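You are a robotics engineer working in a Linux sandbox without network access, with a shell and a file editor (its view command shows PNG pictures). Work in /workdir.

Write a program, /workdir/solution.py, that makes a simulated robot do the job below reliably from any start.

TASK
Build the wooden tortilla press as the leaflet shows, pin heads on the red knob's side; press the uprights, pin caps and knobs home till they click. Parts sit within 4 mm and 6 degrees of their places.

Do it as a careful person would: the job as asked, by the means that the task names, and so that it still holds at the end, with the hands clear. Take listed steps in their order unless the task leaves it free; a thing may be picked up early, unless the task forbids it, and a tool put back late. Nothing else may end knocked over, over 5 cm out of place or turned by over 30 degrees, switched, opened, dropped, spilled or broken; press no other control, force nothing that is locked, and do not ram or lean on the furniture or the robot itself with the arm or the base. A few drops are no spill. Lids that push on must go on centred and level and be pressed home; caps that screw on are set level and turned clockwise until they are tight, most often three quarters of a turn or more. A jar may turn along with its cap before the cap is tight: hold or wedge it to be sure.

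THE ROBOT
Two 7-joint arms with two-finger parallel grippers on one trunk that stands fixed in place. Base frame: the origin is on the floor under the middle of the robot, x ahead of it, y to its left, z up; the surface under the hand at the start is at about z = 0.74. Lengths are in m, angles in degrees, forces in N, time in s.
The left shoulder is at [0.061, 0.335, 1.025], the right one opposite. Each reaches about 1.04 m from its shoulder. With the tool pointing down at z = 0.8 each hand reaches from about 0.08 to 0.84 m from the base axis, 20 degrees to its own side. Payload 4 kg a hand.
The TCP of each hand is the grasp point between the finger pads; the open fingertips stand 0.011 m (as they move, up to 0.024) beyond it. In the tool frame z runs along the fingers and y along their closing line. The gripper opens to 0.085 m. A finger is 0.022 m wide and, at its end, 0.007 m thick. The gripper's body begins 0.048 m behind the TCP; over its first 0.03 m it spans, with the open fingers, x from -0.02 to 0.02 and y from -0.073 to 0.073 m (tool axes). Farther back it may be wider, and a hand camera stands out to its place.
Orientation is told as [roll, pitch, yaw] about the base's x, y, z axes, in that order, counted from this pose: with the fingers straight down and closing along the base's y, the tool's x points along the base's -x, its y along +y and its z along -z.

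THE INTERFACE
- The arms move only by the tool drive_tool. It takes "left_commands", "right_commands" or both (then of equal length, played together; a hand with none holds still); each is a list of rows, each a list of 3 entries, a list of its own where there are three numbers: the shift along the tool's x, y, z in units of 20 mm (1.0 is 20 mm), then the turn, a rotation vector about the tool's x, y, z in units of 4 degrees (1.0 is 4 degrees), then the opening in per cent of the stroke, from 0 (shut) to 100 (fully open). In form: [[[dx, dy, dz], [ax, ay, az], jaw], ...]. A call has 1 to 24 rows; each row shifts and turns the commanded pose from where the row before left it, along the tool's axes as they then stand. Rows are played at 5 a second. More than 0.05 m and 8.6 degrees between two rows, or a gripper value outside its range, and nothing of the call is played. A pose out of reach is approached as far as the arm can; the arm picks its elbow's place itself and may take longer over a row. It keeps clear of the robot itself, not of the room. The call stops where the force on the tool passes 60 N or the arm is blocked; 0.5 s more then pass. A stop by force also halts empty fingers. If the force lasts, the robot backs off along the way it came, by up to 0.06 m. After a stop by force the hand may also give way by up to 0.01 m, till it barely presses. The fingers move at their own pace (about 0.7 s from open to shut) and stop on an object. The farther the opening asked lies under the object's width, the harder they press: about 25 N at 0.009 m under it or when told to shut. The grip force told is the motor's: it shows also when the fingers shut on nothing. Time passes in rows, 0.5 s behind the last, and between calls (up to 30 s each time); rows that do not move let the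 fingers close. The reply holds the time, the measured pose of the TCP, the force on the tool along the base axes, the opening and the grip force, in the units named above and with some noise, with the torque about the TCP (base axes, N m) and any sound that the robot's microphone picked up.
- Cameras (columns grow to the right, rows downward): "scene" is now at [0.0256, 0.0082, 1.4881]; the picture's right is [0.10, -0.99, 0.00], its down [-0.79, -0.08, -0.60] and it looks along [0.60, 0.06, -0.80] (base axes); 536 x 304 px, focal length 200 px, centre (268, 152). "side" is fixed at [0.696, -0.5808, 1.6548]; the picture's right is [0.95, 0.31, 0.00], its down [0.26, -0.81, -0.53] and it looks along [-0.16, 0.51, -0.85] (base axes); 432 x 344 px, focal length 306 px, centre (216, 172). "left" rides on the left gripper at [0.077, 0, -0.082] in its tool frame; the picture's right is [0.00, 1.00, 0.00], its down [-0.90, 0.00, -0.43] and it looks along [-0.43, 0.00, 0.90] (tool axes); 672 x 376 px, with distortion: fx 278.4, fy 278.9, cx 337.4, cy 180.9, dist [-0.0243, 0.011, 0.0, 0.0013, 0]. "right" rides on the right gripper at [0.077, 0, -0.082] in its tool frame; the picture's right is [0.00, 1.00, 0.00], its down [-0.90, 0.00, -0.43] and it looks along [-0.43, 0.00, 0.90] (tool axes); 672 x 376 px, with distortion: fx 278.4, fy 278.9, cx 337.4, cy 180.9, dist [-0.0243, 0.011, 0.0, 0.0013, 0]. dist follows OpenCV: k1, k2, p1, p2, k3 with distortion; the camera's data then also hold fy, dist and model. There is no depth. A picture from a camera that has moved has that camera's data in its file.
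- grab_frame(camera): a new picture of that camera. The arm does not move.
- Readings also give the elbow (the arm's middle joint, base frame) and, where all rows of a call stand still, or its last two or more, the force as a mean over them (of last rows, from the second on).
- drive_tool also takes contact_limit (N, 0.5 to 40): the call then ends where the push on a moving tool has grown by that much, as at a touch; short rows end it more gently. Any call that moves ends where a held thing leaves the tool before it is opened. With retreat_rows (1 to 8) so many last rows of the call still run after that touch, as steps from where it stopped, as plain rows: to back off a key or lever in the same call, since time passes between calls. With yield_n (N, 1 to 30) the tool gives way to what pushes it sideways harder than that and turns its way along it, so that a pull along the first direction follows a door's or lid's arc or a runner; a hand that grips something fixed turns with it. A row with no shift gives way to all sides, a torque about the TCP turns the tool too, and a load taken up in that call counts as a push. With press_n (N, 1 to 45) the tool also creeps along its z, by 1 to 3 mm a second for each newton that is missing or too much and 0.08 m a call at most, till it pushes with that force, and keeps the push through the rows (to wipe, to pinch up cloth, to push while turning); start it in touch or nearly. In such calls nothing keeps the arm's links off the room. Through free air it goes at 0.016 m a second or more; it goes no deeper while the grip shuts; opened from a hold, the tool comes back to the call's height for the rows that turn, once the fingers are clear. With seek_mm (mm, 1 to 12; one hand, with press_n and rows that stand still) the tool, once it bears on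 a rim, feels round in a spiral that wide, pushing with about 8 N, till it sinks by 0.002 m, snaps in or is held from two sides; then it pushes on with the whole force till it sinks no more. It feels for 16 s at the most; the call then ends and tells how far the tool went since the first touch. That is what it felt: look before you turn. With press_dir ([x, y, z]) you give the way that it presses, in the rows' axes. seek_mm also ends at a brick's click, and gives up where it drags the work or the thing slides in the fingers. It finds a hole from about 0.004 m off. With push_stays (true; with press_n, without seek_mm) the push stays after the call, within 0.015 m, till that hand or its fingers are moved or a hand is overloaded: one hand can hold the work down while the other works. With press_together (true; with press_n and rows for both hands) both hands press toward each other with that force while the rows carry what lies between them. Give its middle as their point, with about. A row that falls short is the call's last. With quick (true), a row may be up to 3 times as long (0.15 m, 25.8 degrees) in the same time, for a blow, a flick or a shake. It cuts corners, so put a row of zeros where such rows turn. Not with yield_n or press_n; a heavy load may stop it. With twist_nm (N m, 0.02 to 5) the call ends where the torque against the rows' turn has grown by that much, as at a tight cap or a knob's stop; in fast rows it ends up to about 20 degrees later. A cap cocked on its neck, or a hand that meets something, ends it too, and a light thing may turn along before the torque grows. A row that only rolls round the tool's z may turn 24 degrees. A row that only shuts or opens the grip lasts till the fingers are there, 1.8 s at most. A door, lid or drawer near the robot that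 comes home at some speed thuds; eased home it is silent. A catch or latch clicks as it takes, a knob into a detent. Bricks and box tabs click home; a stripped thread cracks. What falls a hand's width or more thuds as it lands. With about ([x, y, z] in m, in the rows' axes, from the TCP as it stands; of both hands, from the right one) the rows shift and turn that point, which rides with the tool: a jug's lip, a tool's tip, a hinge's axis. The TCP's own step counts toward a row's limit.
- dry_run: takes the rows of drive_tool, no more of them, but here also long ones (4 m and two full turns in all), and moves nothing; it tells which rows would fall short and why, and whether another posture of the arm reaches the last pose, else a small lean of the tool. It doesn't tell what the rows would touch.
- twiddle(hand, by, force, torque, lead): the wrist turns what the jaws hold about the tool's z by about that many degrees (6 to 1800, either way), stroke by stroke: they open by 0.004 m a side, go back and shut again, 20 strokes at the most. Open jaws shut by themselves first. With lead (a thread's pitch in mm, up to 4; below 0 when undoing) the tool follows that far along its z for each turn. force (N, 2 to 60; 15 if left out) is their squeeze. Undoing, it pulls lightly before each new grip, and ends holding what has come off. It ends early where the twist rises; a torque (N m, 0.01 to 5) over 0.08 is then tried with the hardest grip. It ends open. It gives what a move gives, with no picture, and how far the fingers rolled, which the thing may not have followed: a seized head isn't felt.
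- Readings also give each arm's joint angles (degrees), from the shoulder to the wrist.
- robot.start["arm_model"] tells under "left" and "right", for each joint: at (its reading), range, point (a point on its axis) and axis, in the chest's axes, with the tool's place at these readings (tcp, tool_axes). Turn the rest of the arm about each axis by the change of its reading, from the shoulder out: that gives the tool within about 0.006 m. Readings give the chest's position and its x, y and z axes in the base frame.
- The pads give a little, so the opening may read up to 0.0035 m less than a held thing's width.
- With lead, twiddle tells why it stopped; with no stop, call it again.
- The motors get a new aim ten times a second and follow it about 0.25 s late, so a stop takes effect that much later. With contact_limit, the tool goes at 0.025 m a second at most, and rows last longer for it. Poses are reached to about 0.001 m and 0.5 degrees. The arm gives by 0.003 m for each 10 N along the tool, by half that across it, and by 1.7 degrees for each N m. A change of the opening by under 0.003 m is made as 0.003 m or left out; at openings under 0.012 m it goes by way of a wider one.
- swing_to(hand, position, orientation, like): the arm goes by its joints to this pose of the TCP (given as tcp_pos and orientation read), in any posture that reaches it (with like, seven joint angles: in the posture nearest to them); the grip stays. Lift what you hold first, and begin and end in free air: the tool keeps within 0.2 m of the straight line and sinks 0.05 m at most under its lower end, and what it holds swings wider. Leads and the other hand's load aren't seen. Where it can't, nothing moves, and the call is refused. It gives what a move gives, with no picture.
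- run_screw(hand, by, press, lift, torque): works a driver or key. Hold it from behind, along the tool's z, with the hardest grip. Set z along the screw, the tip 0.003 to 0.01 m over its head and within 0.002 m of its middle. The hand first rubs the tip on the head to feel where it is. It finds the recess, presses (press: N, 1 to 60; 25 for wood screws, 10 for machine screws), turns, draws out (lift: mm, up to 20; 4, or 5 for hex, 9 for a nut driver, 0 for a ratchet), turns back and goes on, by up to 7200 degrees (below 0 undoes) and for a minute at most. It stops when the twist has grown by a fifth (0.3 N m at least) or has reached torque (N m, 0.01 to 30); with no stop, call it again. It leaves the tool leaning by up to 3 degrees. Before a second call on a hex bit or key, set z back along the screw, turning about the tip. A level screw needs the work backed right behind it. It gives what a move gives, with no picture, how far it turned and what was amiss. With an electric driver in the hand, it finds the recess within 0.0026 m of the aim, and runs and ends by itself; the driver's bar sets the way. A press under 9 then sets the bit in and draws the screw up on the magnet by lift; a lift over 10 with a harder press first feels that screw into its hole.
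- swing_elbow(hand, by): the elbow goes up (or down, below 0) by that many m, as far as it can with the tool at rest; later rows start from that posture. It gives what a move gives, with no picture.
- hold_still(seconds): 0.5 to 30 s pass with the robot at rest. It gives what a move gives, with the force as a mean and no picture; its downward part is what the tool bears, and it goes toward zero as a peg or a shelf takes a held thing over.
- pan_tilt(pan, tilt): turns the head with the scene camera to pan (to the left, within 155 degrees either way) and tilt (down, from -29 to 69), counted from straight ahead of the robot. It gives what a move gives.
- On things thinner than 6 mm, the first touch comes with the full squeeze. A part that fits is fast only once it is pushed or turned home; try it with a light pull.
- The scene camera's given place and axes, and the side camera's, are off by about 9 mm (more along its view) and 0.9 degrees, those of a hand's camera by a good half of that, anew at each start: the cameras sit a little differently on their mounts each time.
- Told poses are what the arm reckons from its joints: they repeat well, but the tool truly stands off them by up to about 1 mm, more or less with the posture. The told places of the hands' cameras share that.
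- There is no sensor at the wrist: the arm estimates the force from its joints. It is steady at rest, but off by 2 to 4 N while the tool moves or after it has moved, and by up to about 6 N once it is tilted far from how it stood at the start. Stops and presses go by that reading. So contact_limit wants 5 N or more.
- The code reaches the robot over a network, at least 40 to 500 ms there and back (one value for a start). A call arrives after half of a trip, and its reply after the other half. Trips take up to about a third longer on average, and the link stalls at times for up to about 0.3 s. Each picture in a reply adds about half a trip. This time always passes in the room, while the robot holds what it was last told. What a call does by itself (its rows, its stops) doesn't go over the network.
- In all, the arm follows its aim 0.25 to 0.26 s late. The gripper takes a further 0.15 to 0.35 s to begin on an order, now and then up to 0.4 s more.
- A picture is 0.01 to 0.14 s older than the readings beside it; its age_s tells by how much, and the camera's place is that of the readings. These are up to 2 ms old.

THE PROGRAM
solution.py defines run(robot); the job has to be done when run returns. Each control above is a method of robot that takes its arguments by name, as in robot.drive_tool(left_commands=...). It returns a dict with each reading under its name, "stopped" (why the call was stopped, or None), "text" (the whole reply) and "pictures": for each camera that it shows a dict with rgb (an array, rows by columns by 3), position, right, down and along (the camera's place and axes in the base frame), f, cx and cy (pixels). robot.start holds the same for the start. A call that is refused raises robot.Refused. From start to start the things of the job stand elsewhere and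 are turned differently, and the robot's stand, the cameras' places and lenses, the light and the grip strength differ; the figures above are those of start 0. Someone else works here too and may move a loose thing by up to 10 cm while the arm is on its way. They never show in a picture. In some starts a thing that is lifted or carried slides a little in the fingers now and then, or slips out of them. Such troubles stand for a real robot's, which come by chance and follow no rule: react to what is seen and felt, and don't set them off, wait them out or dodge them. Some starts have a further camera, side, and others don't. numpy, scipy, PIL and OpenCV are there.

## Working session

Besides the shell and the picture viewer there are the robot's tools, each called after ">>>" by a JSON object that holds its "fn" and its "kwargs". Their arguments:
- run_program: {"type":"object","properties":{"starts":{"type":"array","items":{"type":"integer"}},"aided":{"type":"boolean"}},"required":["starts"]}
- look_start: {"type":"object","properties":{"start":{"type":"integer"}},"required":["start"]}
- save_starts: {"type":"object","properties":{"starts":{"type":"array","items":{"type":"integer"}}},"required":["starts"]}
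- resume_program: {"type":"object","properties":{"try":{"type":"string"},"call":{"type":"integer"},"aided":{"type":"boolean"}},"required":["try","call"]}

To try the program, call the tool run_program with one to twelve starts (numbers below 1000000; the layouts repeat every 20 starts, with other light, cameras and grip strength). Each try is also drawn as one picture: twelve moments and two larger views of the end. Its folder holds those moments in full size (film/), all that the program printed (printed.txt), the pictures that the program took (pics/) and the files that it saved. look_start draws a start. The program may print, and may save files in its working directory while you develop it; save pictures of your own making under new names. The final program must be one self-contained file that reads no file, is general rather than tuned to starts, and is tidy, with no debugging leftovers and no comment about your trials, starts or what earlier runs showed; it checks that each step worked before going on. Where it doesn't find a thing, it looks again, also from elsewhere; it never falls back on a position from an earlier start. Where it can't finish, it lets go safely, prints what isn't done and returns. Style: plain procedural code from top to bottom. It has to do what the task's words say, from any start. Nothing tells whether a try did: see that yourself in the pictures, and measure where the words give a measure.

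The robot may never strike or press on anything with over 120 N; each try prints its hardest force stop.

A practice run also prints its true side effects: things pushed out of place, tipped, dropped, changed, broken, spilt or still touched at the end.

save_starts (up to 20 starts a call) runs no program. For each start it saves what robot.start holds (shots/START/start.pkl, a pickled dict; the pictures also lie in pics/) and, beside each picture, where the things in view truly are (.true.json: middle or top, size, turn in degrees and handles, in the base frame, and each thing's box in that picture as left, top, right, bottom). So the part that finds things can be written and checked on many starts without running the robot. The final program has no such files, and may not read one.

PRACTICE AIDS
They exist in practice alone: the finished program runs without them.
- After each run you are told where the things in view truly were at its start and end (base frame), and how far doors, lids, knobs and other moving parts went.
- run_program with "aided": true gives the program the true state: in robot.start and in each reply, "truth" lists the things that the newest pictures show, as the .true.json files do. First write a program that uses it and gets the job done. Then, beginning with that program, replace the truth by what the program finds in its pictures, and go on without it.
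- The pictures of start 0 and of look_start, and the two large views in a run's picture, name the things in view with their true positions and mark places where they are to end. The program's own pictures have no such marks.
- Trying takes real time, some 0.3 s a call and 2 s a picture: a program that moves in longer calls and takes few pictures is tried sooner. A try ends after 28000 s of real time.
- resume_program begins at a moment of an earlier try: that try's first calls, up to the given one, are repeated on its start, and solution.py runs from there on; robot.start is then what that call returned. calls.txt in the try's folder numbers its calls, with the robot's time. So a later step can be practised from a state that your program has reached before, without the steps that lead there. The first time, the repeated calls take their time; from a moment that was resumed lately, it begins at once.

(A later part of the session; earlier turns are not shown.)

```bash
cd /workdir && cat p5_a_plan.py p5_b_see.py
```

```text
# ---------------------------------------------------------------- choosing grasps

LEANS = (0, 15, 30, 38, 45, 52, 60, 75, 90)
HOVER = 0.05
FAILED = []     # the choices with which the present step went wrong
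LAYOVER = 1.0   # the cost of laying a part down to take it anew
PICK_ROOM = ((0.007, 0.0), (0.004, 0.4), (0.0025, 0.9))     # room beside each finger, and its cost
RELEASE_ROOM = ((0.004, 0.0), (0.002, 0.3), (0.0, 0.9))


def pinches(width, centre, across, leans, floors=((),), price=0.0):
    """Grasps in the part's frame. The pads meet the centre, the tool comes down the part's z and leans
    about the closing line. The fingertips are lifted clear of each set of floors: (normal, level)."""
    grasps = []
    for lean in leans:
        along = turn(across, lean)[:3, :3] @ -EZ
        for planes in floors:
            tip, lifted = np.array(centre) + 0.009 * along, 0.0
            for normal, level in planes:
                lift = max(0.0, level + 0.0018 + 0.011 * abs(np.cross(across, along) @ normal) - tip @ normal)
                tip, lifted = tip + lift * normal, lifted + lift
            for closing in (across, -across):
                pose = frame(np.column_stack([np.cross(closing, along), closing, along]), tip - tip_reach(width) * along)
                if not any(np.allclose(pose, grasp["pose"]) for grasp in grasps):
                    grasps.append({"pose": pose, "width": width, "price": price + 30 * lifted})
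    return grasps


def upright_grasps(levels):
    shoulder, face, edge = (EZ, 0), (EX, -0.009), (-EY, -0.018)
    grasps = []
    for z, price in levels:
        grasps += pinches(0.036, (0, 0, z), EY, LEANS + (110, 130), ((shoulder,), (shoulder, face)), price)
        grasps += pinches(0.018, (0, 0, z + 0.005), EX, LEANS + (110,), ((shoulder,), (shoulder, edge)), price)
    return grasps


def round_grasps(width, z, top, floor):
    side = (EX, -width / 2)
    return (pinches(width, (0, 0, z), EY, LEANS, (floor, floor + (side,)))
            + pinches(width, (0, 0, z), EY, (110, 135) if floor else (105,), ((side, (-EZ, -top)),)))


def beam_grasps(centre, floor, hole_side, price=0.0):
    """Grasps across a bar along y; those that turn the camera towards the part's hole cost less."""
    grasps = pinches(0.024, centre, EX, (-30, -15, 0, 15, 30), (((EZ, floor),),), price)
    for grasp in grasps:
        grasp["price"] += 0.8 * (grasp["pose"][1, 0] * hole_side < 0) + 0.5 * abs(grasp["pose"][1, 2])
    return grasps


GRASPS = {
    "base": [grasp for x, y in ((CHEEK_X, SLOT_Y), (POST_X, -SLOT_Y)) for grasp in pinches(2 * x - 0.0126, (0, y, 0.005), EX, (0,))],
    "cheek": upright_grasps([(0.014, 0)]),
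    "post": upright_grasps([(0.035, 0), (0.054, 0.1), (0.014, 0.3)]),
    "plate": beam_grasps((0, 0.022, 0.034), 0.021, 1),
    "lever": [grasp for y, price in ((0.075, 0), (0.12, 0.3), (0.17, 0.8)) for grasp in beam_grasps((0, y, 0), -0.011, -1, price)],
    "long pin": round_grasps(0.022, 0.006, PIN_HEAD, ()),
    "short pin": round_grasps(0.022, 0.006, PIN_HEAD, ()),
    "cap": (round_grasps(0.022, 0.008, CAP_HEIGHT, ((EZ, 0.001),))
            + pinches(0.022, (0, 0, 0.008), EY, LEANS[2:], (((EZ, 0.001), (EX, -0.0075)),), 0.7)),
    "red knob": round_grasps(0.028, 0.021, 0.0278, ((EZ, 0),)),
    "green knob": round_grasps(0.042, 0.024, 0.0358, ((EZ, 0),)),
}


def twins(name):
    """The turns that leave the part looking the same."""
    count = 24 if kind(name) in ROUND else 2 if kind(name) in ("cheek", "post") else 1
    return np.array([turn(EZ, 360 * k / count) for k in range(count)])


def rate(hand, stops, widths, rooms, maps):
    """What it costs the hand to be at each column of tool poses in turn, and the opening to use there."""
    level = (np.abs(stops[0][:, 2, 1]) < 0.3) | (len(stops) > 1)     # fingers that come straight down must close level
    costs, openings = np.where((stops[0][:, 2, 2] < -0.1) & level, 0.0, np.inf), widths.copy()
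    for poses in stops + [shift(0, 0, HOVER) @ stops[0]]:
        alive = np.flatnonzero(np.isfinite(costs))
        if len(alive):
            angles, prices = postures(hand, poses[alive])
            costs[alive] = np.maximum(costs[alive], (prices + 0.05 * np.abs(angles - joints(hand)).sum(-1)).min(1))
    costs += 0.3 * (1 + stops[0][:, 2, 2]) ** 2
    for width in np.unique(widths):
        alive = np.flatnonzero(np.isfinite(costs) & (widths == width))
        shut = np.max([crowding(maps, poses[alive], width) for poses in stops], axis=0)
        costs[alive[np.isinf(shut)]] = np.inf
        alive, shut = alive[np.isfinite(shut)], shut[np.isfinite(shut)]
        spread = np.array([np.maximum(shut, crowding(maps, stops[-1][alive], width + 2 * room)) + price for room, price in rooms])
        costs[alive] += spread.min(0)
        openings[alive] += 2 * np.maximum(np.array(rooms)[spread.argmin(0), 0], 0.0013)
    return costs, openings


def holds(hand, name, grasps, courses, rooms, maps):
    """For each grasp, its best tool poses along the part's course: cost, tool poses and opening.
    A course is a list of the part's poses; there is one for each grasp."""
    turns, offsets = twins(name), np.array([grasp["pose"] for grasp in grasps])
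    stops = [(stop[:, None] @ turns @ offsets[:, None]).reshape(-1, 4, 4) for stop in np.swapaxes(courses, 0, 1)]
    costs, openings = rate(hand, stops, np.repeat([grasp["width"] for grasp in grasps], len(turns)), rooms, maps)
    best = costs.reshape(len(grasps), -1).argmin(1) + len(turns) * np.arange(len(grasps))
    return costs[best], np.swapaxes(stops, 0, 1)[best], openings[best]


def at_rest(hand, name, grasps, pose, rooms, maps):
    return holds(hand, name, grasps, np.array([[pose]] * len(grasps)), rooms, maps)


def travel(name):
    """How far the part moves along its z from the first touch till it is home."""
    return PIN_SHAFT.get(name, {"cheek": TENON, "post": TENON, "plate": 0.034, "lever": 0.031, "cap": 0.013}.get(kind(name), PEG_HEIGHT))


def course(name, grasp, goal):
    """Where the part waits before its place, and how far in the fingers can take it."""
    lowest = carry(grasp["pose"], hand_cloud(grasp["width"])[0])[:, 2].min()
    short = max(0.0, 0.004 - lowest) if abs(goal[2, 2]) < 0.5 else 0.0
    return [goal @ shift(0, 0, travel(name) + 0.005), goal @ shift(0, 0, short)]


def at_goal(hand, name, grasps, goal, maps):
    return holds(hand, name, grasps, np.array([course(name, grasp, goal) for grasp in grasps]), RELEASE_ROOM, maps)


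def pokes(hand, face, maps, most=90, by=(0, 0, 0)):
    """Poses in which the shut fingertips touch the face's origin to push along its -z, best first, and their costs.
    The tool leans by so many degrees at most, and has room to move sideways by the given shift."""
    poses, prices, tip = [], [], tip_reach(0.0)
    for lean in [lean for lean in (0, 20, 30, 45, 60, 75, 90) if lean <= most]:
        for side in (1, -1):
            touch = np.array([side * 0.011 * (lean > 0), 0, tip - 0.005 * (lean == 90)])
            for roll in range(0, 360, 15):
                poses.append(face @ turn(EZ, roll) @ turn(EY, 180 - side * lean) @ frame(at=-touch))
                prices.append(0.004 * lean)
    poses = np.array(poses)
    stops = [frame(at=face[:3, 2] * out + share * np.array(by)) @ poses for out, share in ((0.015, 0), (0.004, 0.5), (0.004, 1), (0.004, 0))]
    costs = rate(hand, stops, np.zeros(len(poses)), ((0, 0),), maps)[0] + prices
    order = np.argsort(costs)[:np.isfinite(costs).sum()]
    return poses[order], costs[order]


def layovers(name, maps, count=12):
    """Poses in which the part may be laid down, to be taken anew: on level places with much room about them,
    well inside the table and near to both arms."""
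    part, cell = shape(name), CELL / 0.3
    top = cv2.resize(maps[0], None, fx=0.3, fy=0.3, interpolation=cv2.INTER_NEAREST)
    spots = MAP_CORNER + cell * np.indices(top.shape).transpose(1, 2, 0)
    on_table = np.zeros(top.shape, np.uint8)
    cv2.fillConvexPoly(on_table, ((TABLE["outline"][:, :2] - MAP_CORNER) / cell)[:, ::-1].astype(np.int32), 1)
    on_table = cv2.erode(on_table, np.ones((9, 9)))
    away, places = np.linalg.norm((spots - (0.5, 0.0)) * (1, 0.7), axis=2), []
    for level in [TABLE["z"]] + [PARTS[n][2, 3] for n in ("block", "board") if n in PARTS]:
        flat = cv2.distanceTransform(on_table * (np.abs(top - level) < 0.002), cv2.DIST_L2, 5) * cell
        free = cv2.distanceTransform(np.uint8(top < level + 0.008), cv2.DIST_L2, 5) * cell
        score = np.minimum(free, 0.12) + np.minimum(flat, np.linalg.norm(part["size"]) / 2 + 0.025) - 0.3 * away
        places.append((np.where(flat > np.median(part["size"]) / 2 + 0.01, score, -9), level, flat))
    poses = []
    for _ in range(count):
        score, level, flat = max(places, key=lambda place: place[0].max())
        spot = spots[np.unravel_index(score.argmax(), score.shape)]
        for rest in RESTING.get(kind(name), [np.eye(4)])[:2] if score.max() > -9 else ():
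            under = -((part["corners"] - part["middle"]) @ rest[2, :3]).min()
            for yaw in [0] if kind(name) in ROUND and rest[2, 2] > 0.99 else range(0, 360, 30):
                pose = frame(at=np.append(spot, level + under)) @ turn(EZ, yaw) @ rest @ frame(at=-part["middle"])
                cells = np.round((carry(pose, part_cloud(name))[:, :2] - MAP_CORNER) / cell).astype(int)
                if flat[tuple(cells.T)].min() > 0.007:
                    poses.append(pose)
        for score, _, _ in places:
            score[np.linalg.norm(spots - spot, axis=2) < 0.07] = -9
    return poses


def doubts(hand, name, grasps):
    """Further costs for the hand, and for the grasps, with which this step has gone wrong more than once."""
    failed = [choice["grasp"]["pose"] for choice in FAILED if (choice["hand"], choice["name"]) == (hand, name)]
    alike = np.array([sum(apart(pose, grasp["pose"])[1] < 12 for pose in failed) for grasp in grasps])
    return 0.3 * max(len(failed) - 1, 0) + 0.7 * np.maximum(alike - 1, 0)


def plan(name, goal, extra):
    """The cheapest way to get the part to its goal: cost, hand, grasp, its tool pose and opening, and the pose
    at which to lay the part down first, if any. Extra holds a further cost for each hand that might place it."""
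    maps, grasps = ground(name), GRASPS[kind(name)]
    prices = np.array([grasp["price"] for grasp in grasps])
    picks = {hand: at_rest(hand, name, grasps, PARTS[name], PICK_ROOM, maps) for hand in HANDS}
    starts = {hand: picks[hand][0] + prices + doubts(hand, name, grasps) for hand in HANDS}
    ends = {hand: at_goal(hand, name, grasps, goal, maps)[0] + prices + doubts(hand, name, grasps) + extra[hand] for hand in HANDS}

    def option(hand, costs, layover=None):
        k = costs.argmin()
        return {"cost": costs[k], "pick": min(s.min() for s in starts.values()), "name": name, "hand": hand, "grasp": grasps[k], "tool": picks[hand][1][k, 0],
                "opening": picks[hand][2][k], "layover": layover}

    def resting_costs(hand, costs, pose, rooms):
        """The costs, with that of having each grasp at the pose added."""
        usable = np.flatnonzero(np.isfinite(costs))
        total = np.full(len(grasps), np.inf)
        if len(usable):
            total[usable] = costs[usable] + at_rest(hand, name, [grasps[k] for k in usable], pose, rooms, maps)[0]
        return total

    best = min((option(hand, picks[hand][0] + ends[hand]) for hand in HANDS), key=lambda o: o["cost"])
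    least = LAYOVER + min(costs.min() for costs in starts.values()) + min(costs.min() for costs in ends.values())
    for pose in layovers(name, maps) if least + 0.5 < best["cost"] else ():
        onward = min(resting_costs(hand, ends[hand], pose, PICK_ROOM[:2]).min() for hand in HANDS)
        for hand in HANDS if LAYOVER + onward < best["cost"] else ():
            costs = resting_costs(hand, starts[hand], pose, RELEASE_ROOM) + LAYOVER + onward
            best = min(best, option(hand, costs, pose), key=lambda o: o["cost"])
        if best["cost"] < least + 0.5:
            break
    return best


def clear_slides(name, shifts):
    """Those of the shifts along which the part can slide over the table without meeting anything."""
    top, part = heights({n: pose for n, pose in PARTS.items() if n not in (*with_riders(name, PARTS[name]), "leaflet")}), shape(name)
    inner = part["middle"] + (part_cloud(name) - part["middle"]) * (1 - 0.003 / part["size"])
    cloud, outline = carry(PARTS[name], inner), np.float32(TABLE["outline"][:, :2])
    edge = np.linalg.norm(part["size"]) / 2
    return [by for by in shifts
            if headroom(top, np.array([frame(at=by * s + 0.003 * EZ) for s in np.linspace(0.1, 1, 12)]), cloud).min() > 0
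            and cv2.pointPolygonTest(outline, tuple((cloud.mean(0) + by)[:2]), True) > edge]


def best_slide(name):
    """The cost and the shift of the best slide that takes the part to where it can be grasped."""
    maps, grasps, best = ground(name), GRASPS[kind(name)], (np.inf, None)
    prices = np.array([grasp["price"] for grasp in grasps])
    for length in (0.025, 0.045, 0.07, 0.10, 0.14, 0.19):
        for by in clear_slides(name, [np.append(way, 0) for way in circle(length)]) if 12 * length < best[0] else ():
            cost = 12 * length + min((at_rest(hand, name, grasps, moved(PARTS[name], by), PICK_ROOM[:1], maps)[0] + prices).min()
                                     for hand in HANDS)
            best = min(best, (cost, by), key=lambda b: b[0])
    return best


# ---------------------------------------------------------------- keeping track of things

SURVEY = {"left": ((0.55, 0.40), (0.64, 0.14), (0.45, 0.22)), "right": ((0.46, -0.08), (0.66, -0.14), (0.54, -0.36))}
OVERHEAD = frame(np.array([[0, -1, 0], [-1, 0, 0], [0, 0, -1.0]]).T)
WHOLE_TABLE = np.array([SEARCH_CORNER, SEARCH_CORNER + SEARCH_SIZE])
SMALL_PARTS = (["cheek 1", "cheek 2", "post 1", "post 2"], ["long pin", "short pin"], ["cap 1", "cap 2"],
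               ["red knob"], ["green knob"])
SEEN = 0.45     # the least quality of a fit that is believed
ON_TABLE = freedom((0.003, 0.003, 0.0003), (0, 0, 4))
ON_BASE = freedom((0.003, 0.003, 0.0007), (0, 0, 1.5))
FINE = freedom((0.001, 0.001, 0.0005), (0, 0, 0.3))
SEATED = freedom((0.002, 0.002, 0.001), (0.3, 0.3, 1.5))


def middle_of(name):
    return carry(PARTS[name], shape(name)["middle"])


def steadied(name, pose):
    """The pose of a loose part, set exactly level and on what it lies on, where it nearly is so."""
    up = np.abs(pose[2, :3]).argmax()
    if name in BUILT or name in ("lever", "leaflet") or abs(pose[2, up]) < 0.997 or (kind(name) in ROUND and up != 2):
        return pose
    middle = carry(pose, shape(name)["middle"])
    pose = twisted(pose, np.append(np.zeros(3), np.cross(pose[:3, up] / pose[2, up], EZ)), middle)
    others = {n: p for n, p in PARTS.items() if name not in FLOORED and n != name and middle_of(n)[2] < middle[2]}
    sink = carry(pose, shape(name)["corners"])[:, 2].min() - height_at(heights(others), middle)
    return moved(pose, -sink * EZ) if abs(sink) < 0.004 else pose


def note(name, pose):
    PARTS.update(with_riders(name, pose))
    if name in BUILT:
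        BUILT[name] = inv(PARTS["base"]) @ pose


def confirm(name, views, starts=None, free=None, least=SEEN):
    """Corrects the part's pose from the views; tells whether it is there at all."""
    quality, pose = refit(name, views, world(), starts or [PARTS[name]], free)
    dbg("confirm", name, quality, (np.array(apart(PARTS[name], pose)) * (1000, 1)).round(1))
    if quality > least:
        note(name, pose if free is not None else steadied(name, pose))
    return quality > least


def stand_back(hand):
    """Parks an empty hand; a full one waits where it took its load."""
    if hand in HELD:
        go(hand, [NOW[hand + " lifted"]])
    else:
        park(hand)


def survey(offset):
    """Pictures of the whole table from above."""
    views = []
    for hand in [hand for hand in HANDS if hand not in HELD]:
        stand_back(OTHER[hand])
        set_jaws(hand, STROKE)
        for x, y in SURVEY[hand] + SURVEY[OTHER[hand]] * (OTHER[hand] in HELD):
            if go(hand, [shift(x + offset, y - offset, TABLE["z"] + 0.41) @ OVERHEAD @ inv(MOUNT[hand])]):
                views.append(snap(hand))
    return views


def collect(names, views, zone, least, **options):
    """Finds as many of the named parts as the views show well enough."""
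    names = [name for name in names if name not in world()]
    while names:
        quality, name, pose = search(names, views, world(), zone, **options)
        if quality < least:
            break
        dbg("found", name, quality)
        note(name, steadied(name, pose))
        names.remove(name)
        if name in ("base", "block", "lever"):
            confirm(name, views, look_alikes(name, pose), least=least)


def work_zone():
    """The table without the end where other people's things lie."""
    zone = WHOLE_TABLE.copy()
    if "board" in PARTS:
        zone[1, 1] = PARTS["board"][1, 3] + 0.22
    return zone


def find_large(views):
    """Finds the base and the block, by one camera at a time, since the two may not agree yet."""
    for least in (0.5, 0.2):
        for own in filter(None, ([view for view in views if view["hand"] == hand] for hand in HANDS[::-1])):
            for name in ("base", "block"):
                collect([name], own, WHOLE_TABLE, least, reaches=(16, 10, 6, 4, 3, 2), count=2)
    need("base" in PARTS, "the base isn't found")


def find_rest(views):
    for name in ("board", "plate", "lever"):
        collect([name], views, work_zone(), 0.25, count=3)
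    for names in SMALL_PARTS:
        collect(names, views, work_zone(), 0.35)


def find_leaflet(views):
    """It stands behind the base, in the way of the arms."""
    zone = PARTS["base"][:2, 3] + np.array([(0.15, -0.25), (0.55, 0.25)])
    collect(["leaflet"], views, zone, 0.01, reaches=(14, 12, 10, 8, 6, 4, 3, 2), count=4)


def calibrate(views):
    """Corrects the cameras' seats on the hands together with the poses of the base and the block."""
    names = [name for name in ("base", "block") if name in PARTS]
    for reaches in [(24, 20, 16, 13, 8, 5, 3), (13, 13, 6, 4, 3, 2), (3, 2, 2, 1.5, 1.5, 1.5)]:
        groups = [([name], freedom((0.004, 0.004, 0), (0, 0, 1))) for name in names]
        PARTS.update(fit(views, PARTS, groups, reaches, freedom((0.004,) * 3, (0.6,) * 3))[0])


def get_bearings(offset):
    """Surveys the table, calibrates both cameras on the base and finds every part."""
    views = survey(offset)
    PARTS.clear()
    find_table(views)
    find_large(views)
    calibrate(views)
    find_leaflet(views)
    find_rest(views)
    near = []
    for hand in HANDS[::-1]:
        park(OTHER[hand])
        side = ARM[hand]["side"]
        for x, y in ((0.8, 0), (0.1, -0.8 * side), (-0.3, 0.2 * side), (0.4, 0.6 * side)):
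            near += filter(None, [look(hand, middle_of("base"), 0.25, unit(np.array([x, y, -1.0])))])
    calibrate(views + near)
    for name in [name for name in PARTS if name not in ("base", "block")]:
        del PARTS[name]
    for name in list(PARTS):
        confirm(name, views + near, look_alikes(name, PARTS[name]))
    find_leaflet(views + near)
    find_rest(views)
    need(all(refit("base", [view], PARTS, [PARTS["base"]], freedom((0.001,) * 3, (0, 0, 0.3)))[0] > SEEN for view in near),
         "the base isn't where it was")


def take_stock(offset):
    """Looks over the whole table again, and searches for all that isn't where it was."""
    views = survey(offset)
    were = dict(PARTS)
    if "base" in PARTS and not confirm("base", views, least=0.6):
        for name in with_riders("base", PARTS["base"]):
            del PARTS[name]
    for name in [name for name in PARTS if name not in ("base", "leaflet") and name not in BUILT]:
        if not confirm(name, views, least=0.4 if name == "board" else 0.55):
            del PARTS[name]
    find_large(views)
    for name in [name for name in BUILT if name not in HOME]:
        if not confirm(name, views, [PARTS[name], were.get(name, PARTS[name])], SEATED, 0.35):
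            del PARTS[name], BUILT[name]
    find_rest(views)
```

```bash
cd /workdir && sed -n 1,290p p5_c_task.py
```

```text
# ---------------------------------------------------------------- taking, laying down and sliding

ARM_GIVE = 0.0005     # m for each N
MOST_TROUBLES = 9     # in a row


def actual_grasp(hand):
    return {"pose": inv(HELD[hand][1]), "width": NOW[hand + " width"], "price": 0.0}


def holds_on(hand):
    return abs(gap(hand) - NOW[hand + " width"] + 0.001) < 0.005


def bounds(view, name, pose):
    pixels = project(view, carry(pose, shape(name)["corners"]))[0]
    return np.array([pixels.min(0), pixels.max(0)])


def check_grip(hand, view):
    """Finds out from the picture how the part sits in the fingers now; tells whether it is seen there."""
    (name, grip), here = HELD[hand], view["tools"][hand]
    need(holds_on(hand), f"the {name} has slipped out of the fingers")
    quality, pose = refit(name, [view], world(), [here @ grip], freedom((0.001, 0.0003, 0.001), (0.3, 1.5, 0.3), here[:3, :3]))
    dbg("grip", name, quality, *grip_change(here, grip, pose))
    if quality < 0.55:
        starts = [here @ shift(x, 0, z) @ turn(EY, angle) @ grip
                  for x, z in [(0, 0)] + list(circle(0.006, 6)) for angle in (-12, 0, 12)]
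        better, slid = refit(name, [view], world(), starts, freedom((0.003, 0.0003, 0.003), (1, 6, 1), here[:3, :3]))
        dbg("grip again", name, better, *grip_change(here, grip, slid), np.abs(bounds(view, name, slid) - bounds(view, name, pose)).max())
        if better > max(SEEN, quality + 0.15) and np.abs(bounds(view, name, slid) - bounds(view, name, pose)).max() > 3:
            quality, pose = better, slid
    if quality > 0.25:
        HELD[hand] = name, inv(here) @ pose
    return quality > 0.25


def sight(hand, name=None, free=ON_TABLE):
    """Takes a picture, and corrects from it the poses of what the hand holds and of the named part."""
    view = snap(hand)
    need(hand not in HELD or check_grip(hand, view), "the part isn't seen in the fingers")
    need(name is None or confirm(name, [view], free=free), f"the {name} isn't where it was")
    dbg("sight", view["id"], truth_of(name), truth_of(HELD.get(hand, [None])[0]))
    return view


def feel(hand, goal, limit=7):
    """Moves gently to the goal or to the first touch; tells how far short it stopped."""
    slide(hand, goal, 0.005, contact_limit=limit)
    return apart(tool(hand), goal)[0]


def rise(hand, by=HOVER):
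    slide(hand, within_reach(hand, moved(tool(hand), by * EZ), 0, 0.73), 0.02)


def close_on(choice, onward=()):
    """Brings the hand down around the part and shuts it; returns the tool's pose in the part's frame."""
    name, hand = choice["name"], choice["hand"]
    dbg("take", name, hand, "cost", choice["cost"], "lean", lean_of(choice["grasp"]["pose"]), lean_of(choice["tool"]), "open", choice["opening"], choice.get("layover") is not None)
    offset = inv(PARTS[name]) @ choice["tool"]
    park(OTHER[hand])
    need(go(hand, [moved(choice["tool"], HOVER * EZ), choice["tool"], *onward]), f"the {hand} arm can't get to the {name}")
    set_jaws(hand, choice["opening"])
    sight(hand, name)
    goal = PARTS[name] @ offset
    settle(hand, moved(goal, 0.035 * EZ))
    need(feel(hand, goal) < 0.0025, f"the fingers met something beside the {name}")
    settle(hand, goal)
    set_jaws(hand, 0)
    NOW[hand + " width"] = choice["grasp"]["width"]
    dbg("shut", gap(hand), NOW[hand + "_gripper_force"], F(hand))
    need(holds_on(hand), f"the fingers missed the {name}")
    return offset


def take(choice):
    name, hand = choice["name"], choice["hand"]
    NOW["choice"] = choice
    HELD[hand] = name, inv(close_on(choice))
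    NOW[hand + " origin"] = PARTS.pop(name)
    rise(hand)
    NOW[hand + " lifted"] = tool(hand)
    sight(hand)


def release(hand, opening, back=(0, 0, 0)):
    """Opens the fingers, draws them back by the shift and takes them up; returns the part's name."""
    name, grip = HELD.pop(hand)
    note(name, tool(hand) @ grip)
    set_jaws(hand, opening)
    if np.any(back):
        slide(hand, moved(tool(hand), back), 0.01)
    rise(hand)
    return name


def lay_down(hand, first=()):
    """Lays the held part down in the first of these poses that the hand can manage; else on any free place,
    or back where it came from. Where the fingers stand out under it, it is let go just over the place."""
    park(OTHER[hand])
    name, maps = load(hand), ground(load(hand))
    places = layovers(name, maps)
    for pose, drop in [(p, 0) for p in [*first, *places, NOW[hand + " origin"]]] + [(p, z) for z in (0.004, 0.009) for p in places]:
        (cost,), ((goal,),), (opening,) = at_rest(hand, name, [actual_grasp(hand)], moved(pose, drop * EZ), RELEASE_ROOM, maps)
        resting = goal @ HELD[hand][1]
        if np.isfinite(cost) and go(hand, [moved(goal, 0.03 * EZ), goal], maps):
            check_grip(hand, snap(hand))
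            feel(hand, moved(resting @ inv(HELD[hand][1]), -0.0005 * EZ), 5)
            release(hand, opening)
            note(name, moved(resting, -drop * EZ))
            sight(hand, name)
            return
    need(False, f"there is no place to lay the {name} down")


def push_direction(hand, direction):
    return list(tool(hand)[:3, :3].T @ direction)


def reach_for(name, face, most, by=(0, 0, 0), hands=HANDS):
    """Takes the shut fingertips of one of the hands over a face of the part.
    Returns the hand and its pose on the face, in the part's frame."""
    maps = ground()
    options = [(cost, hand, pose) for hand in hands for pose, cost in zip(*pokes(hand, face, maps, most, by))]
    for _, hand, pose in sorted(options, key=lambda o: o[0])[:24:2]:
        if OTHER[hand] in hands:
            park(OTHER[hand])
        near = moved(pose, 0.015 * face[:3, 2])
        if go(hand, [moved(near, 0.03 * EZ), near, moved(pose, by)], maps):
            set_jaws(hand, 0)
            dbg("poke", name, hand, lean_of(pose), _)
            return hand, inv(PARTS[name]) @ pose
    need(False, f"no hand can get to the {name}")


def top_of(name):
    return frame(at=np.append(middle_of(name)[:2], carry(PARTS[name], shape(name)["corners"])[:, 2].max()))


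def touch_top(name, most, by=(0, 0, 0)):
    """Sets the shut fingertips of a hand on top of the part; returns the hand."""
    hand, offset = reach_for(name, top_of(name), most, by)
    sight(hand, name)
    slide(hand, moved(PARTS[name] @ offset, 0.01 * EZ))
    need(feel(hand, moved(PARTS[name] @ offset, -0.005 * EZ), 5) < 0.01, f"the fingers met something above the {name}")
    return hand


def follow_up(hand, name, by):
    """Lifts the hand from a part that it slid, and looks where the part is now."""
    rise(hand, 0.07)
    set_jaws(hand, STROKE)
    note(name, moved(PARTS[name], by))
    starts = [moved(PARTS[name], -share * by) for share in (0, 0.1, 0.2, 0.35)]
    need(confirm(name, [snap(hand)], starts, ON_TABLE, 0.6), f"the {name} didn't slide as it should")


def drag(name, by):
    """Slides a light part over the table, with the shut fingertips pressed on its top."""
    dbg("drag", name, by)
    hand = touch_top(name, 45, by)
    press = {"press_n": 8, "press_dir": push_direction(hand, -EZ)}
    drive(hand, [], rest=3, **press)
    slide(hand, moved(tool(hand), by), 0.005, **press)
    follow_up(hand, name, by)


def draw_base_near():
    """If the base's far end is hard to reach, pulls the base nearer by a pair of its mortises or by an upright."""
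    far = carry(PARTS["base"], shape("base")["corners"])[:, 0].max()
    ways = [np.array([-x, y, 0]) for x in np.arange(far - 0.67, 0.025, -0.015) for y in (0, 0.012, -0.012, 0.03, -0.03)]
    ways = clear_slides("base", ways) if far > 0.72 and not HELD else []
    choices = []
    for name in ["base"] + [name for name in HOME if kind(name) in ("cheek", "post")] if ways else ():
        grasps, maps = GRASPS[kind(name)], ground(name)
        for hand in HANDS:
            costs, stops, openings = at_rest(hand, name, grasps, PARTS[name], ((0.0018, 0),) if name == "base" else PICK_ROOM, maps)
            k = costs.argmin()
            choices.append({"cost": costs[k], "name": name, "hand": hand, "grasp": grasps[k], "tool": stops[k, 0], "opening": openings[k]})
    choice = min(choices, key=lambda c: c["cost"], default={"cost": np.inf})
    if np.isfinite(choice["cost"]):
        hand = choice["hand"]
        close_on(choice, [moved(choice["tool"], ways[0])])
        start = tool(hand)
        slide(hand, moved(start, ways[0]), 0.005, contact_limit=30)
        by = (tool(hand) - start)[:3, 3] * (1, 1, 0)
        dbg("pulled", ways[0], by, F(hand))
        set_jaws(hand, choice["opening"])
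        follow_up(hand, "base", by)


def fetch(part, goal, extra):
    """Gets a part of this kind into a hand, gripped so that it can go to its goal."""
    for _ in range(5):
        names = [name for name in PARTS if kind(name) == part and name not in BUILT]
        need(names, f"no {part} is found")
        choice = min((plan(name, goal, extra) for name in names), key=lambda o: (o["cost"], o["pick"]))
        if choice["pick"] > 2.5:
            (cost, by), name = min(((best_slide(name), name) for name in names), key=lambda s: s[0][0])
            if cost + 2 < choice["pick"]:
                drag(name, by)
                continue
        need(np.isfinite(choice["cost"]), f"no {part} can be grasped")
        take(choice)
        if choice["layover"] is None:
            return
        lay_down(choice["hand"], [choice["layover"]])
    need(False, f"no good grip on a {part} is found")


# ---------------------------------------------------------------- the steps of the leaflet

def step(part, seat, host="base"):
    return {"part": part, "seat": seat, "host": host}


PIN_STEPS = {"long pin": step("long pin", shift(CHEEK_X + 0.009, SLOT_Y, CHEEK_HOLE) @ turn(EY, 90)),
             "short pin": step("short pin", shift(POST_X + 0.009, -SLOT_Y, POST_HOLE) @ turn(EY, 90))}


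def pair(part, x, y):
    """The steps for two uprights, the farther one first."""
    return [step(part, shift(side * x, y, 0)) for side in sorted((1, -1), key=lambda s: -s * PARTS["base"][0, 0])]


def leaflet_steps():
    return (pair("cheek", CHEEK_X, SLOT_Y)
            + [step("plate", np.eye(4)),
               PIN_STEPS["long pin"],
               step("cap", shift(0, 0, -2 * CHEEK_X - 0.018) @ turn(EY, 180), "long pin"),
               step("red knob", frame(at=PLATE_PEG), "plate")]
            + pair("post", POST_X, -SLOT_Y)
            + [step("lever", shift(0, -SLOT_Y, POST_HOLE)),
               PIN_STEPS["short pin"],
               step("cap", shift(0, 0, -2 * POST_X - 0.018) @ turn(EY, 180), "short pin"),
               step("green knob", frame(at=LEVER_PEG), "lever")])


def goal_of(job):
    return PARTS[job["host"]] @ job["seat"]


def bring(job):
    """Takes the held part over its place. Returns the hand, and notes in the job the part's turn about its axis,
    how far short of home the fingers must stop, and their opening for letting go."""
    hand, = HELD
    park(OTHER[hand])
    name, maps = load(hand), ground(load(hand))
    (cost,), ((waiting, inmost),), (opening,) = at_goal(hand, name, [actual_grasp(hand)], goal_of(job), maps)
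    dbg("bring", name, cost, opening, lean_of(waiting))
    need(np.isfinite(cost), f"the {name} can't go to its place in this grip")
    off = inv(goal_of(job)) @ inmost @ HELD[hand][1]
    job.update(spin=frame(off[:3, :3]), short=off[2, 3], opening=opening)
    hover = moved(waiting, 0.025 * EZ)
    vantages = [hover]
    if name == "plate":     # it hides the base from straight above
        vantages = [moved(hover, PARTS["base"][:3, :3] @ (x, 0.015, 0)) for x in (0.1, -0.1)]
        vantages = [moved(pose, EZ * max(0, 0.02 - headroom(maps[-1], pose[None] @ HELD[hand][1], part_cloud(name))[0]))
                    for pose in sorted(vantages, key=lambda pose: np.linalg.norm(pose[:3, 3] - ARM[hand]["shoulder"]))]
    need(any(go(hand, [pose, hover, waiting, inmost], maps) for pose in vantages),
         f"the {hand} arm can't get to the place of the {name}")
    return hand


def tool_for(hand, job, out):
    """The tool's pose when the held part stands so far out from its place."""
    return goal_of(job) @ shift(0, 0, out) @ job["spin"] @ inv(HELD[hand][1])


def line_up(hand, job):
    """Sets the held part just before its place, by two pictures of both."""
    out = travel(load(hand))
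    sight(hand, "base", ON_BASE)
    settle(hand, moved(tool_for(hand, job, out + 0.005), 0.02 * EZ))
    settle(hand, tool_for(hand, job, out + 0.005))
    view = sight(hand)
    need(confirm("base", [view], free=FINE, least=0.4), "the base isn't where it was")
    if job["host"] in ("plate", "lever"):
        confirm(job["host"], [view], free=freedom((0.001, 0.0003, 0.0003), (0, 0, 0.3), PARTS["base"][:3, :3]))
    settle(hand, tool_for(hand, job, out + 0.003))


def short_of_home(name, job):
    """How far the part stands out from its place, how far it is off to the side, and by how many degrees it is askew."""
    off = inv(goal_of(job)) @ world()[name]
    if name in ("plate", "lever"):
        hole = np.array([0, SLOT_Y, CHEEK_HOLE]) * (name == "plate")
```

```bash
cd /workdir && sed -n 290,548p p5_c_task.py; cat dbg.py main.py
```

```text
        hole = np.array([0, SLOT_Y, CHEEK_HOLE]) * (name == "plate")
        return off[2, 3], np.linalg.norm((carry(off, hole) - hole)[:2]), apart(off, np.eye(4))[1]
    return off[2, 3], np.linalg.norm(off[:2, 3]), np.degrees(np.arccos(min(off[2, 2], 1)))


def press(hand, direction, push, **options):
    drive(hand, [], rest=8, press_n=push, press_dir=push_direction(hand, direction), **options)


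def get_in(hand, job):
    """Slides the held part into its place as far as the fingers may go, feeling for the hole where it catches."""
    name, inward = load(hand), -goal_of(job)[:3, 2]
    for search_too in (False, True, True):
        feel(hand, tool_for(hand, job, job["short"] - 0.001))
        dbg("felt", rel(job, hand), F(hand))
        need(holds_on(hand), f"the {name} has slipped out of the fingers")
        if short_of_home(name, job)[0] < job["short"] + 0.004:
            return
        press(hand, inward, 10, **({"seek_mm": 4} if search_too else {}))
        dbg("pressed", rel(job, hand), F(hand))
    if short_of_home(name, job)[0] > job["short"] + 0.004:
        slide(hand, moved(tool(hand), -inward * max(0.0, travel(name) + 0.005 - short_of_home(name, job)[0])), 0.01)
        need(False, f"the {name} doesn't go into its place")


def leave(hand, job):
    """Lets go of the part in its place, and looks how it sits there; returns its name."""
    outward = goal_of(job)[:3, 2]
    name = release(hand, job["opening"], outward * min(travel(load(hand)) + 0.005 - job["short"], 0.03) * (outward[2] < 0.5))
    BUILT[name] = inv(PARTS["base"]) @ PARTS[name]
    look_over(hand, name, job)
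    return name


def seated(name, job, out=0.0):
    """The part's pose when it is true to its place, but stands so far out."""
    off = inv(goal_of(job)) @ PARTS[name]
    yaw = np.degrees(np.arctan2(off[1, 0], off[0, 0]))
    return goal_of(job) @ shift(0, 0, out) @ turn(EZ, yaw if kind(name) in ROUND else 180 * round(yaw / 180))


def look_over(hand, name, job):
    """Finds out from a picture how the part sits in its place."""
    set_jaws(hand, STROKE)
    left_at = PARTS[name]
    note(name, seated(name, job, max(short_of_home(name, job)[0], 0) * (name not in ("plate", "lever"))))
    view = sight(hand, "base", ON_BASE)
    free = freedom((0.002, 0.002, 0.0003 if name in ("plate", "lever") else 0.002), (0.3, 0.3, 1.5), PARTS[name][:3, :3])
    need(confirm(name, [view], [PARTS[name], left_at], free), f"the {name} isn't in its place")
    dbg("sits", name, rel(job, None, name), truth_of(name))


def plug(job, name):
    """An upright or a knob: set in its place and pressed till it clicks."""
    NOW["clicked"] = False
    if name is None:
        hand = bring(job)
        line_up(hand, job)
        get_in(hand, job)
        press(hand, -EZ, 36)
        dbg("pressed home", rel(job, hand), F(hand))
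        name = leave(hand, job)
    if not NOW["clicked"]:
        hand = touch_top(name, 30)
        press(hand, -EZ, 44)
        rise(hand)
        note(name, seated(name, job))
        look_over(hand, name, job)
    return name


def lay_in(job, name):
    """The plate or the lever: laid between its uprights, with its hole in line with theirs."""
    if name is None:
        hand = bring(job)
        line_up(hand, job)
        get_in(hand, job)
        name = leave(hand, job)
    return name


def end_face(name):
    """The outer end of a pin's head or of a cap."""
    return PARTS[name] @ shift(0, 0, shape(name)["corners"][:, 2].max())


def push_end(name, job, hands=HANDS):
    """Pushes a pin or a cap gently towards home with the shut fingertips, and stays there; returns the hand."""
    hand, offset = reach_for(name, end_face(name), 90, hands=hands)
    sight(hand, "base", ON_BASE)
    slide(hand, moved(PARTS[name] @ shift(0, 0, 0.015) @ offset, 0.01 * EZ))
    settle(hand, PARTS[name] @ shift(0, 0, 0.006) @ offset)
    feel(hand, seated(name, job, -0.001) @ offset)
    note(name, seated(name, job, (inv(goal_of(job)) @ tool(hand) @ inv(offset))[2, 3]))
    dbg("pushed", rel(job, None, name), F(hand))
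    return hand


def leave_end(hand, name):
    slide(hand, moved(tool(hand), 0.01 * PARTS[name][:3, 2]))
    rise(hand)


def run_through(job, name):
    """A pin: led through the holes, then pushed up to its head."""
    if name is None:
        hand = bring(job)
        line_up(hand, job)
        get_in(hand, job)
        name = leave(hand, job)
    hand = push_end(name, job)
    leave_end(hand, name)
    look_over(hand, name, job)
    return name


def shift_both(shifts):
    count = int(max(np.linalg.norm(by) for by in shifts.values()) / 0.002) + 2
    act("drive_tool", **{hand + "_commands": [[list(tool(hand)[:3, :3].T @ by / count / 0.02), [0, 0, 0], jaw(hand)]] * count
                         + still_rows(hand, 2) for hand, by in shifts.items()})


def squeeze(hand, inward):
    """Presses both hands towards each other, ever harder, till a click is heard; then eases them off together."""
    resting = {h: force(h) for h in HANDS}
    sunk = {h: np.zeros(3) for h in HANDS}
    for push in (14, 22, 29, 36, 42, 46, 46):
        shifts = {h: ARM_GIVE * (force(h) - resting[h] + push * inward * (1 if h == hand else -1)) for h in HANDS}
        shift_both(shifts)
        sunk = {h: sunk[h] + shifts[h] for h in HANDS}
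        dbg("squeeze", push, *[(F(h), (sunk[h] * 1000).round(1), tool(h)[:3, 3]) for h in HANDS])
        if NOW["clicked"] or NOW["stopped"]:
            break
    shift_both({h: -sunk[h] for h in HANDS})
    dbg("eased", *[(F(h), tool(h)[:3, 3]) for h in HANDS])


def cap_pin(job, name):
    """A cap: pushed on the pin's end till it clicks, while the other hand backs the pin's head."""
    NOW["clicked"], host = False, job["host"]
    if name is None:
        hand = bring(job)
        push_end(host, PIN_STEPS[host], [OTHER[hand]])
        line_up(hand, job)
        get_in(hand, job)
        squeeze(hand, -goal_of(job)[:3, 2])
        leave_end(OTHER[hand], host)
        name = leave(hand, job)
    if not NOW["clicked"]:
        hand = OTHER[push_end(host, PIN_STEPS[host])]
        push_end(name, job, [hand])
        squeeze(hand, -goal_of(job)[:3, 2])
        leave_end(OTHER[hand], host)
        leave_end(hand, name)
        look_over(hand, name, job)
    return name


METHODS = {"cheek": plug, "post": plug, "red knob": plug, "green knob": plug, "plate": lay_in, "lever": lay_in,
           "long pin": run_through, "short pin": run_through, "cap": cap_pin}


def occupant(job):
    """The part that already stands in the step's place, home or not."""
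    for name in [name for name in PARTS if kind(name) == job["part"] and name not in HOME]:
        out, aside, askew = short_of_home(name, job)
        if name in ("plate", "lever"):
            if abs(out) < 0.003 and aside < 0.0018 and askew < 2:
                return name
        elif -0.003 < out < travel(name) - 0.004 and aside < 0.004 and askew < 8:
            return name
    return None


def carry_out(job):
    need(job["host"] in PARTS, f"the {job['host']} isn't found")
    for hand in [hand for hand in HELD if kind(load(hand)) != job["part"] or occupant(job)]:
        lay_down(hand)
    draw_base_near()
    name = occupant(job)
    for other in [other for other in BUILT if other not in HOME]:
        del BUILT[other]
    if name is not None:
        BUILT[name] = inv(PARTS["base"]) @ PARTS[name]
    elif not HELD:
        extra = dict.fromkeys(HANDS, 0.0)
        for hand in HANDS if job["part"] == "cap" else ():
            crossed = ARM[hand]["side"] * goal_of(job)[1, 2] < -0.4
            extra[hand] = min(pokes(OTHER[hand], end_face(job["host"]), ground())[1], default=np.inf) + 10 * crossed
        fetch(job["part"], goal_of(job), extra)
    name = METHODS[job["part"]](job, name)
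    need(occupant(job) == name and short_of_home(name, job)[0] < 0.003, f"the {name} isn't fully in its place")
    if name not in ("plate", "lever"):
        note(name, seated(name, job))
    HOME.append(name)


# ---------------------------------------------------------------- the whole job

def clear_hands():
    """Lifts both hands from the work; fingers that hold no known part open first."""
    for hand in HANDS:
        if hand in HELD and not holds_on(hand):
            del HELD[hand]
        if tool(hand)[2, 3] < TABLE["z"] + 0.16:
            if hand not in HELD and gap(hand) > 0.004 and NOW[hand + "_gripper_force"] > 5:
                set_jaws(hand, gap(hand) + 0.008)
            rise(hand, 0.03 if hand in HELD else 0.07)


def recover(troubles):
    """Makes ready for a new attempt after so many troubles in a row. A part that nothing holds in its place yet is doubted."""
    if HOME and HOME[-1] in ("plate", "lever", *PIN_SHAFT) and len(BUILT) == len(HOME):
        HOME.pop()
    clear_hands()
    take_stock(0.03 * (troubles % 3 - 1))
    for hand in list(HELD) if troubles % 3 == 0 else ():
        lay_down(hand)


def stand_down():
    """Lays down what the hands still hold, and takes them away from the work."""
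    clear_hands()
    for hand in list(HELD):
        lay_down(hand)
    for hand in HANDS:
        park(hand)


def run(robot):
    NOW.update(robot.start, robot=robot)
    load_arms(robot.start)
    steps, furthest, troubles, shaken = [], 0, 0, False
    dbg(dev_start(robot, steps))
    while len(HOME) < max(len(steps), 1) and troubles < MOST_TROUBLES:
        try:
            if not steps:
                get_bearings(0.03 * ((troubles + 1) % 3 - 1))
                steps = leaflet_steps()
            elif shaken:
                recover(troubles)
            dbg("STEP", len(HOME), steps[len(HOME)]["part"])
            checkpoint("step", steps=steps)
            carry_out(steps[len(HOME)])
            shaken = False
        except (RuntimeError, robot.Refused) as trouble:
            print("Trouble:", trouble)
            dbg("TROUBLE", trouble)
            troubles, shaken = troubles + 1, True
            FAILED.extend(filter(None, [NOW.pop("choice", None)]))
        if len(HOME) > furthest:
            furthest, troubles = len(HOME), 0
            FAILED.clear()
    try:
        stand_down()
    except (RuntimeError, robot.Refused) as trouble:
        print("Trouble:", trouble)
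    left = [job["part"] for job in steps[len(HOME):]] if steps else ["everything"]
    print("Not done: " + ", ".join(left) if left else "The press is built.")


import pickle as _pk, time as _time
_snap0, _act0 = snap, act
_LOGF = open("log.txt", "a")
np.set_printoptions(precision=4, suppress=True, linewidth=200)
_LOG = {"n": 0, "calls": 0, "tag": ""}
def dbg(*a):
    print("[%d %.0fs/%.0f]" % (_LOG["calls"], NOW.get("clock", 0), _time.process_time()), *[np.round(x, 4) if isinstance(x, (np.ndarray, float)) else x for x in a], file=_LOGF, flush=True)
def act(control, **arguments):
    _LOG["calls"] += 1
    try:
        r = _act0(control, **arguments)
    except Exception as e:
        dbg("REFUSED", control, str(e)[:200]); raise
    extra = [l for l in r["text"].split("\n") if not l.startswith(("left_", "right_", "clock", "chest", "head pan", "stops so far", "left joints", "right joints", "truth"))]
    if control != "grab_frame" and (extra or control == "swing_to"): dbg("  ", control, {k: v for k, v in arguments.items() if "commands" not in k and k not in ("like", "position", "orientation", "press_dir")}, extra)
    return r
_dry0 = passes_dry_run
def passes_dry_run(hand, path):
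    _LOG["calls"] += 1
    ok = _dry0(hand, path)
    if not ok: dbg("dry run failed", hand, path[-1][:3, 3])
    return ok
def snap(hand):
    v = _snap0(hand)
    pic = dict(NOW["pictures"][hand]); pic["rgb"] = cv2.imencode(".png", np.asarray(pic["rgb"]))[1]
    _pk.dump(dict(pic=pic, hand=hand, r={k: x for k, x in NOW.items() if k not in ("pictures", "robot", "text", "arm_model")}, parts=dict(PARTS), held=dict(HELD), built=dict(BUILT), mount=dict(MOUNT), table=dict(TABLE), call=_LOG["calls"]),
             open("v%03d_%s%s.pkl" % (_LOG["n"], hand, _LOG["tag"]), "wb"))
    v["id"] = _LOG["n"]; _LOG["n"] += 1
    return v
_NAMES={'tortilla press base':'base','press plate':'plate','press lever':'lever','hinge cheek':'cheek','lever post':'post','long pin':'long pin','short pin':'short pin','pin cap':'cap','small red knob':'red knob','large green knob':'green knob','socket block':'block','parts board':'board','leaflet':'leaflet'}
def truth_poses(things):
    P={}
    for t in things:
        if t['name'] not in _NAMES: continue
        k=_NAMES[t['name']]; n=k
        if k in('cheek','post','cap'): n=k+(' 2' if k+' 1' in P else ' 1')
        R=turn(EZ,t['yaw'])
        if k in('cheek','post') and t['tilt']>45: R=R@turn(EY,90)
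        P[n]=frame(at=t['centre'])@R@frame(at=-MODELS[k]['middle'])
    return P

def truth_err(tag=""):
    if "truth" not in NOW: return
    out=[]
    for t in NOW["truth"]:
        k=_NAMES.get(t["name"])
        W=world(); c=[(np.linalg.norm(carry(W[n],shape(n)["middle"])-t["centre"]),n) for n in W if kind(n)==k]
        if c:
            n=min(c)[1]; out.append("%s %s"%(n,((carry(W[n],shape(n)["middle"])-t["centre"])*1000).round(1)))
    dbg("est-truth",tag,"; ".join(out))
def F(h): return np.round(NOW[h+"_force"],1)
def lean_of(p): return round(float(np.degrees(np.arccos(np.clip(-p[2,2],-1,1)))))
def grip_change(here,grip,pose):
    a=inv(here)@pose; d=a@inv(grip)
    return ((d[:3,3])*1000).round(1), np.degrees(rotvec(d[:3,:3])).round(1)
def truth_of(n):
    if n is None or "truth" not in NOW: return ""
    W=world(); m=carry(W[n],shape(n)["middle"])
    c=[t for t in NOW["truth"] if _NAMES.get(t["name"])==kind(n)]
    if not c: return n+" unseen"
    t=min(c,key=lambda t:np.linalg.norm(m-t["centre"]))
    return "%s err %s tilt %d/%d"%(n,((m-t["centre"])*1000).round(1),np.degrees(np.arccos(np.clip(W[n][2,2],-1,1))),t["tilt"])
def checkpoint(tag,**more):
    _pk.dump(dict(HOME=HOME,PARTS=PARTS,HELD=HELD,BUILT=BUILT,TABLE=TABLE,MOUNT=MOUNT,GREEN=GREEN,ARM=ARM,NOW={k:v for k,v in NOW.items() if k.endswith((" jaw"," width"," lifted"," origin"))},calls=_LOG["calls"],n=_LOG["n"],more=more),open("ck%04d.pkl"%_LOG["calls"],"wb")); dbg("CHECKPOINT",tag)
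def restore(robot):
    import base64; d=_pk.loads(base64.b64decode(_CK))
    NOW.update(robot.start,robot=robot)
    for k in "PARTS HELD BUILT TABLE MOUNT GREEN ARM NOW".split(): globals()[k].update(d[k])
    HOME.extend(d["HOME"])
    _LOG["calls"]=d["calls"]; _LOG["n"]=d["n"]; return d["more"]
def rel(job,hand,name=None):
    p=inv(goal_of(job))@world()[name or HELD[hand][0]]
    return "%s %s"%((p[:3,3]*1000).round(1),np.degrees(rotvec(p[:3,:3])).round(1) if kind(name or HELD[hand][0]) in("plate","lever") else np.degrees(p[:2,2]).round(1))
def dev_start(robot, steps):
    if "_CK" in globals(): steps += restore(robot)["steps"]
    return "start"
MOST_TROUBLES = 4
```

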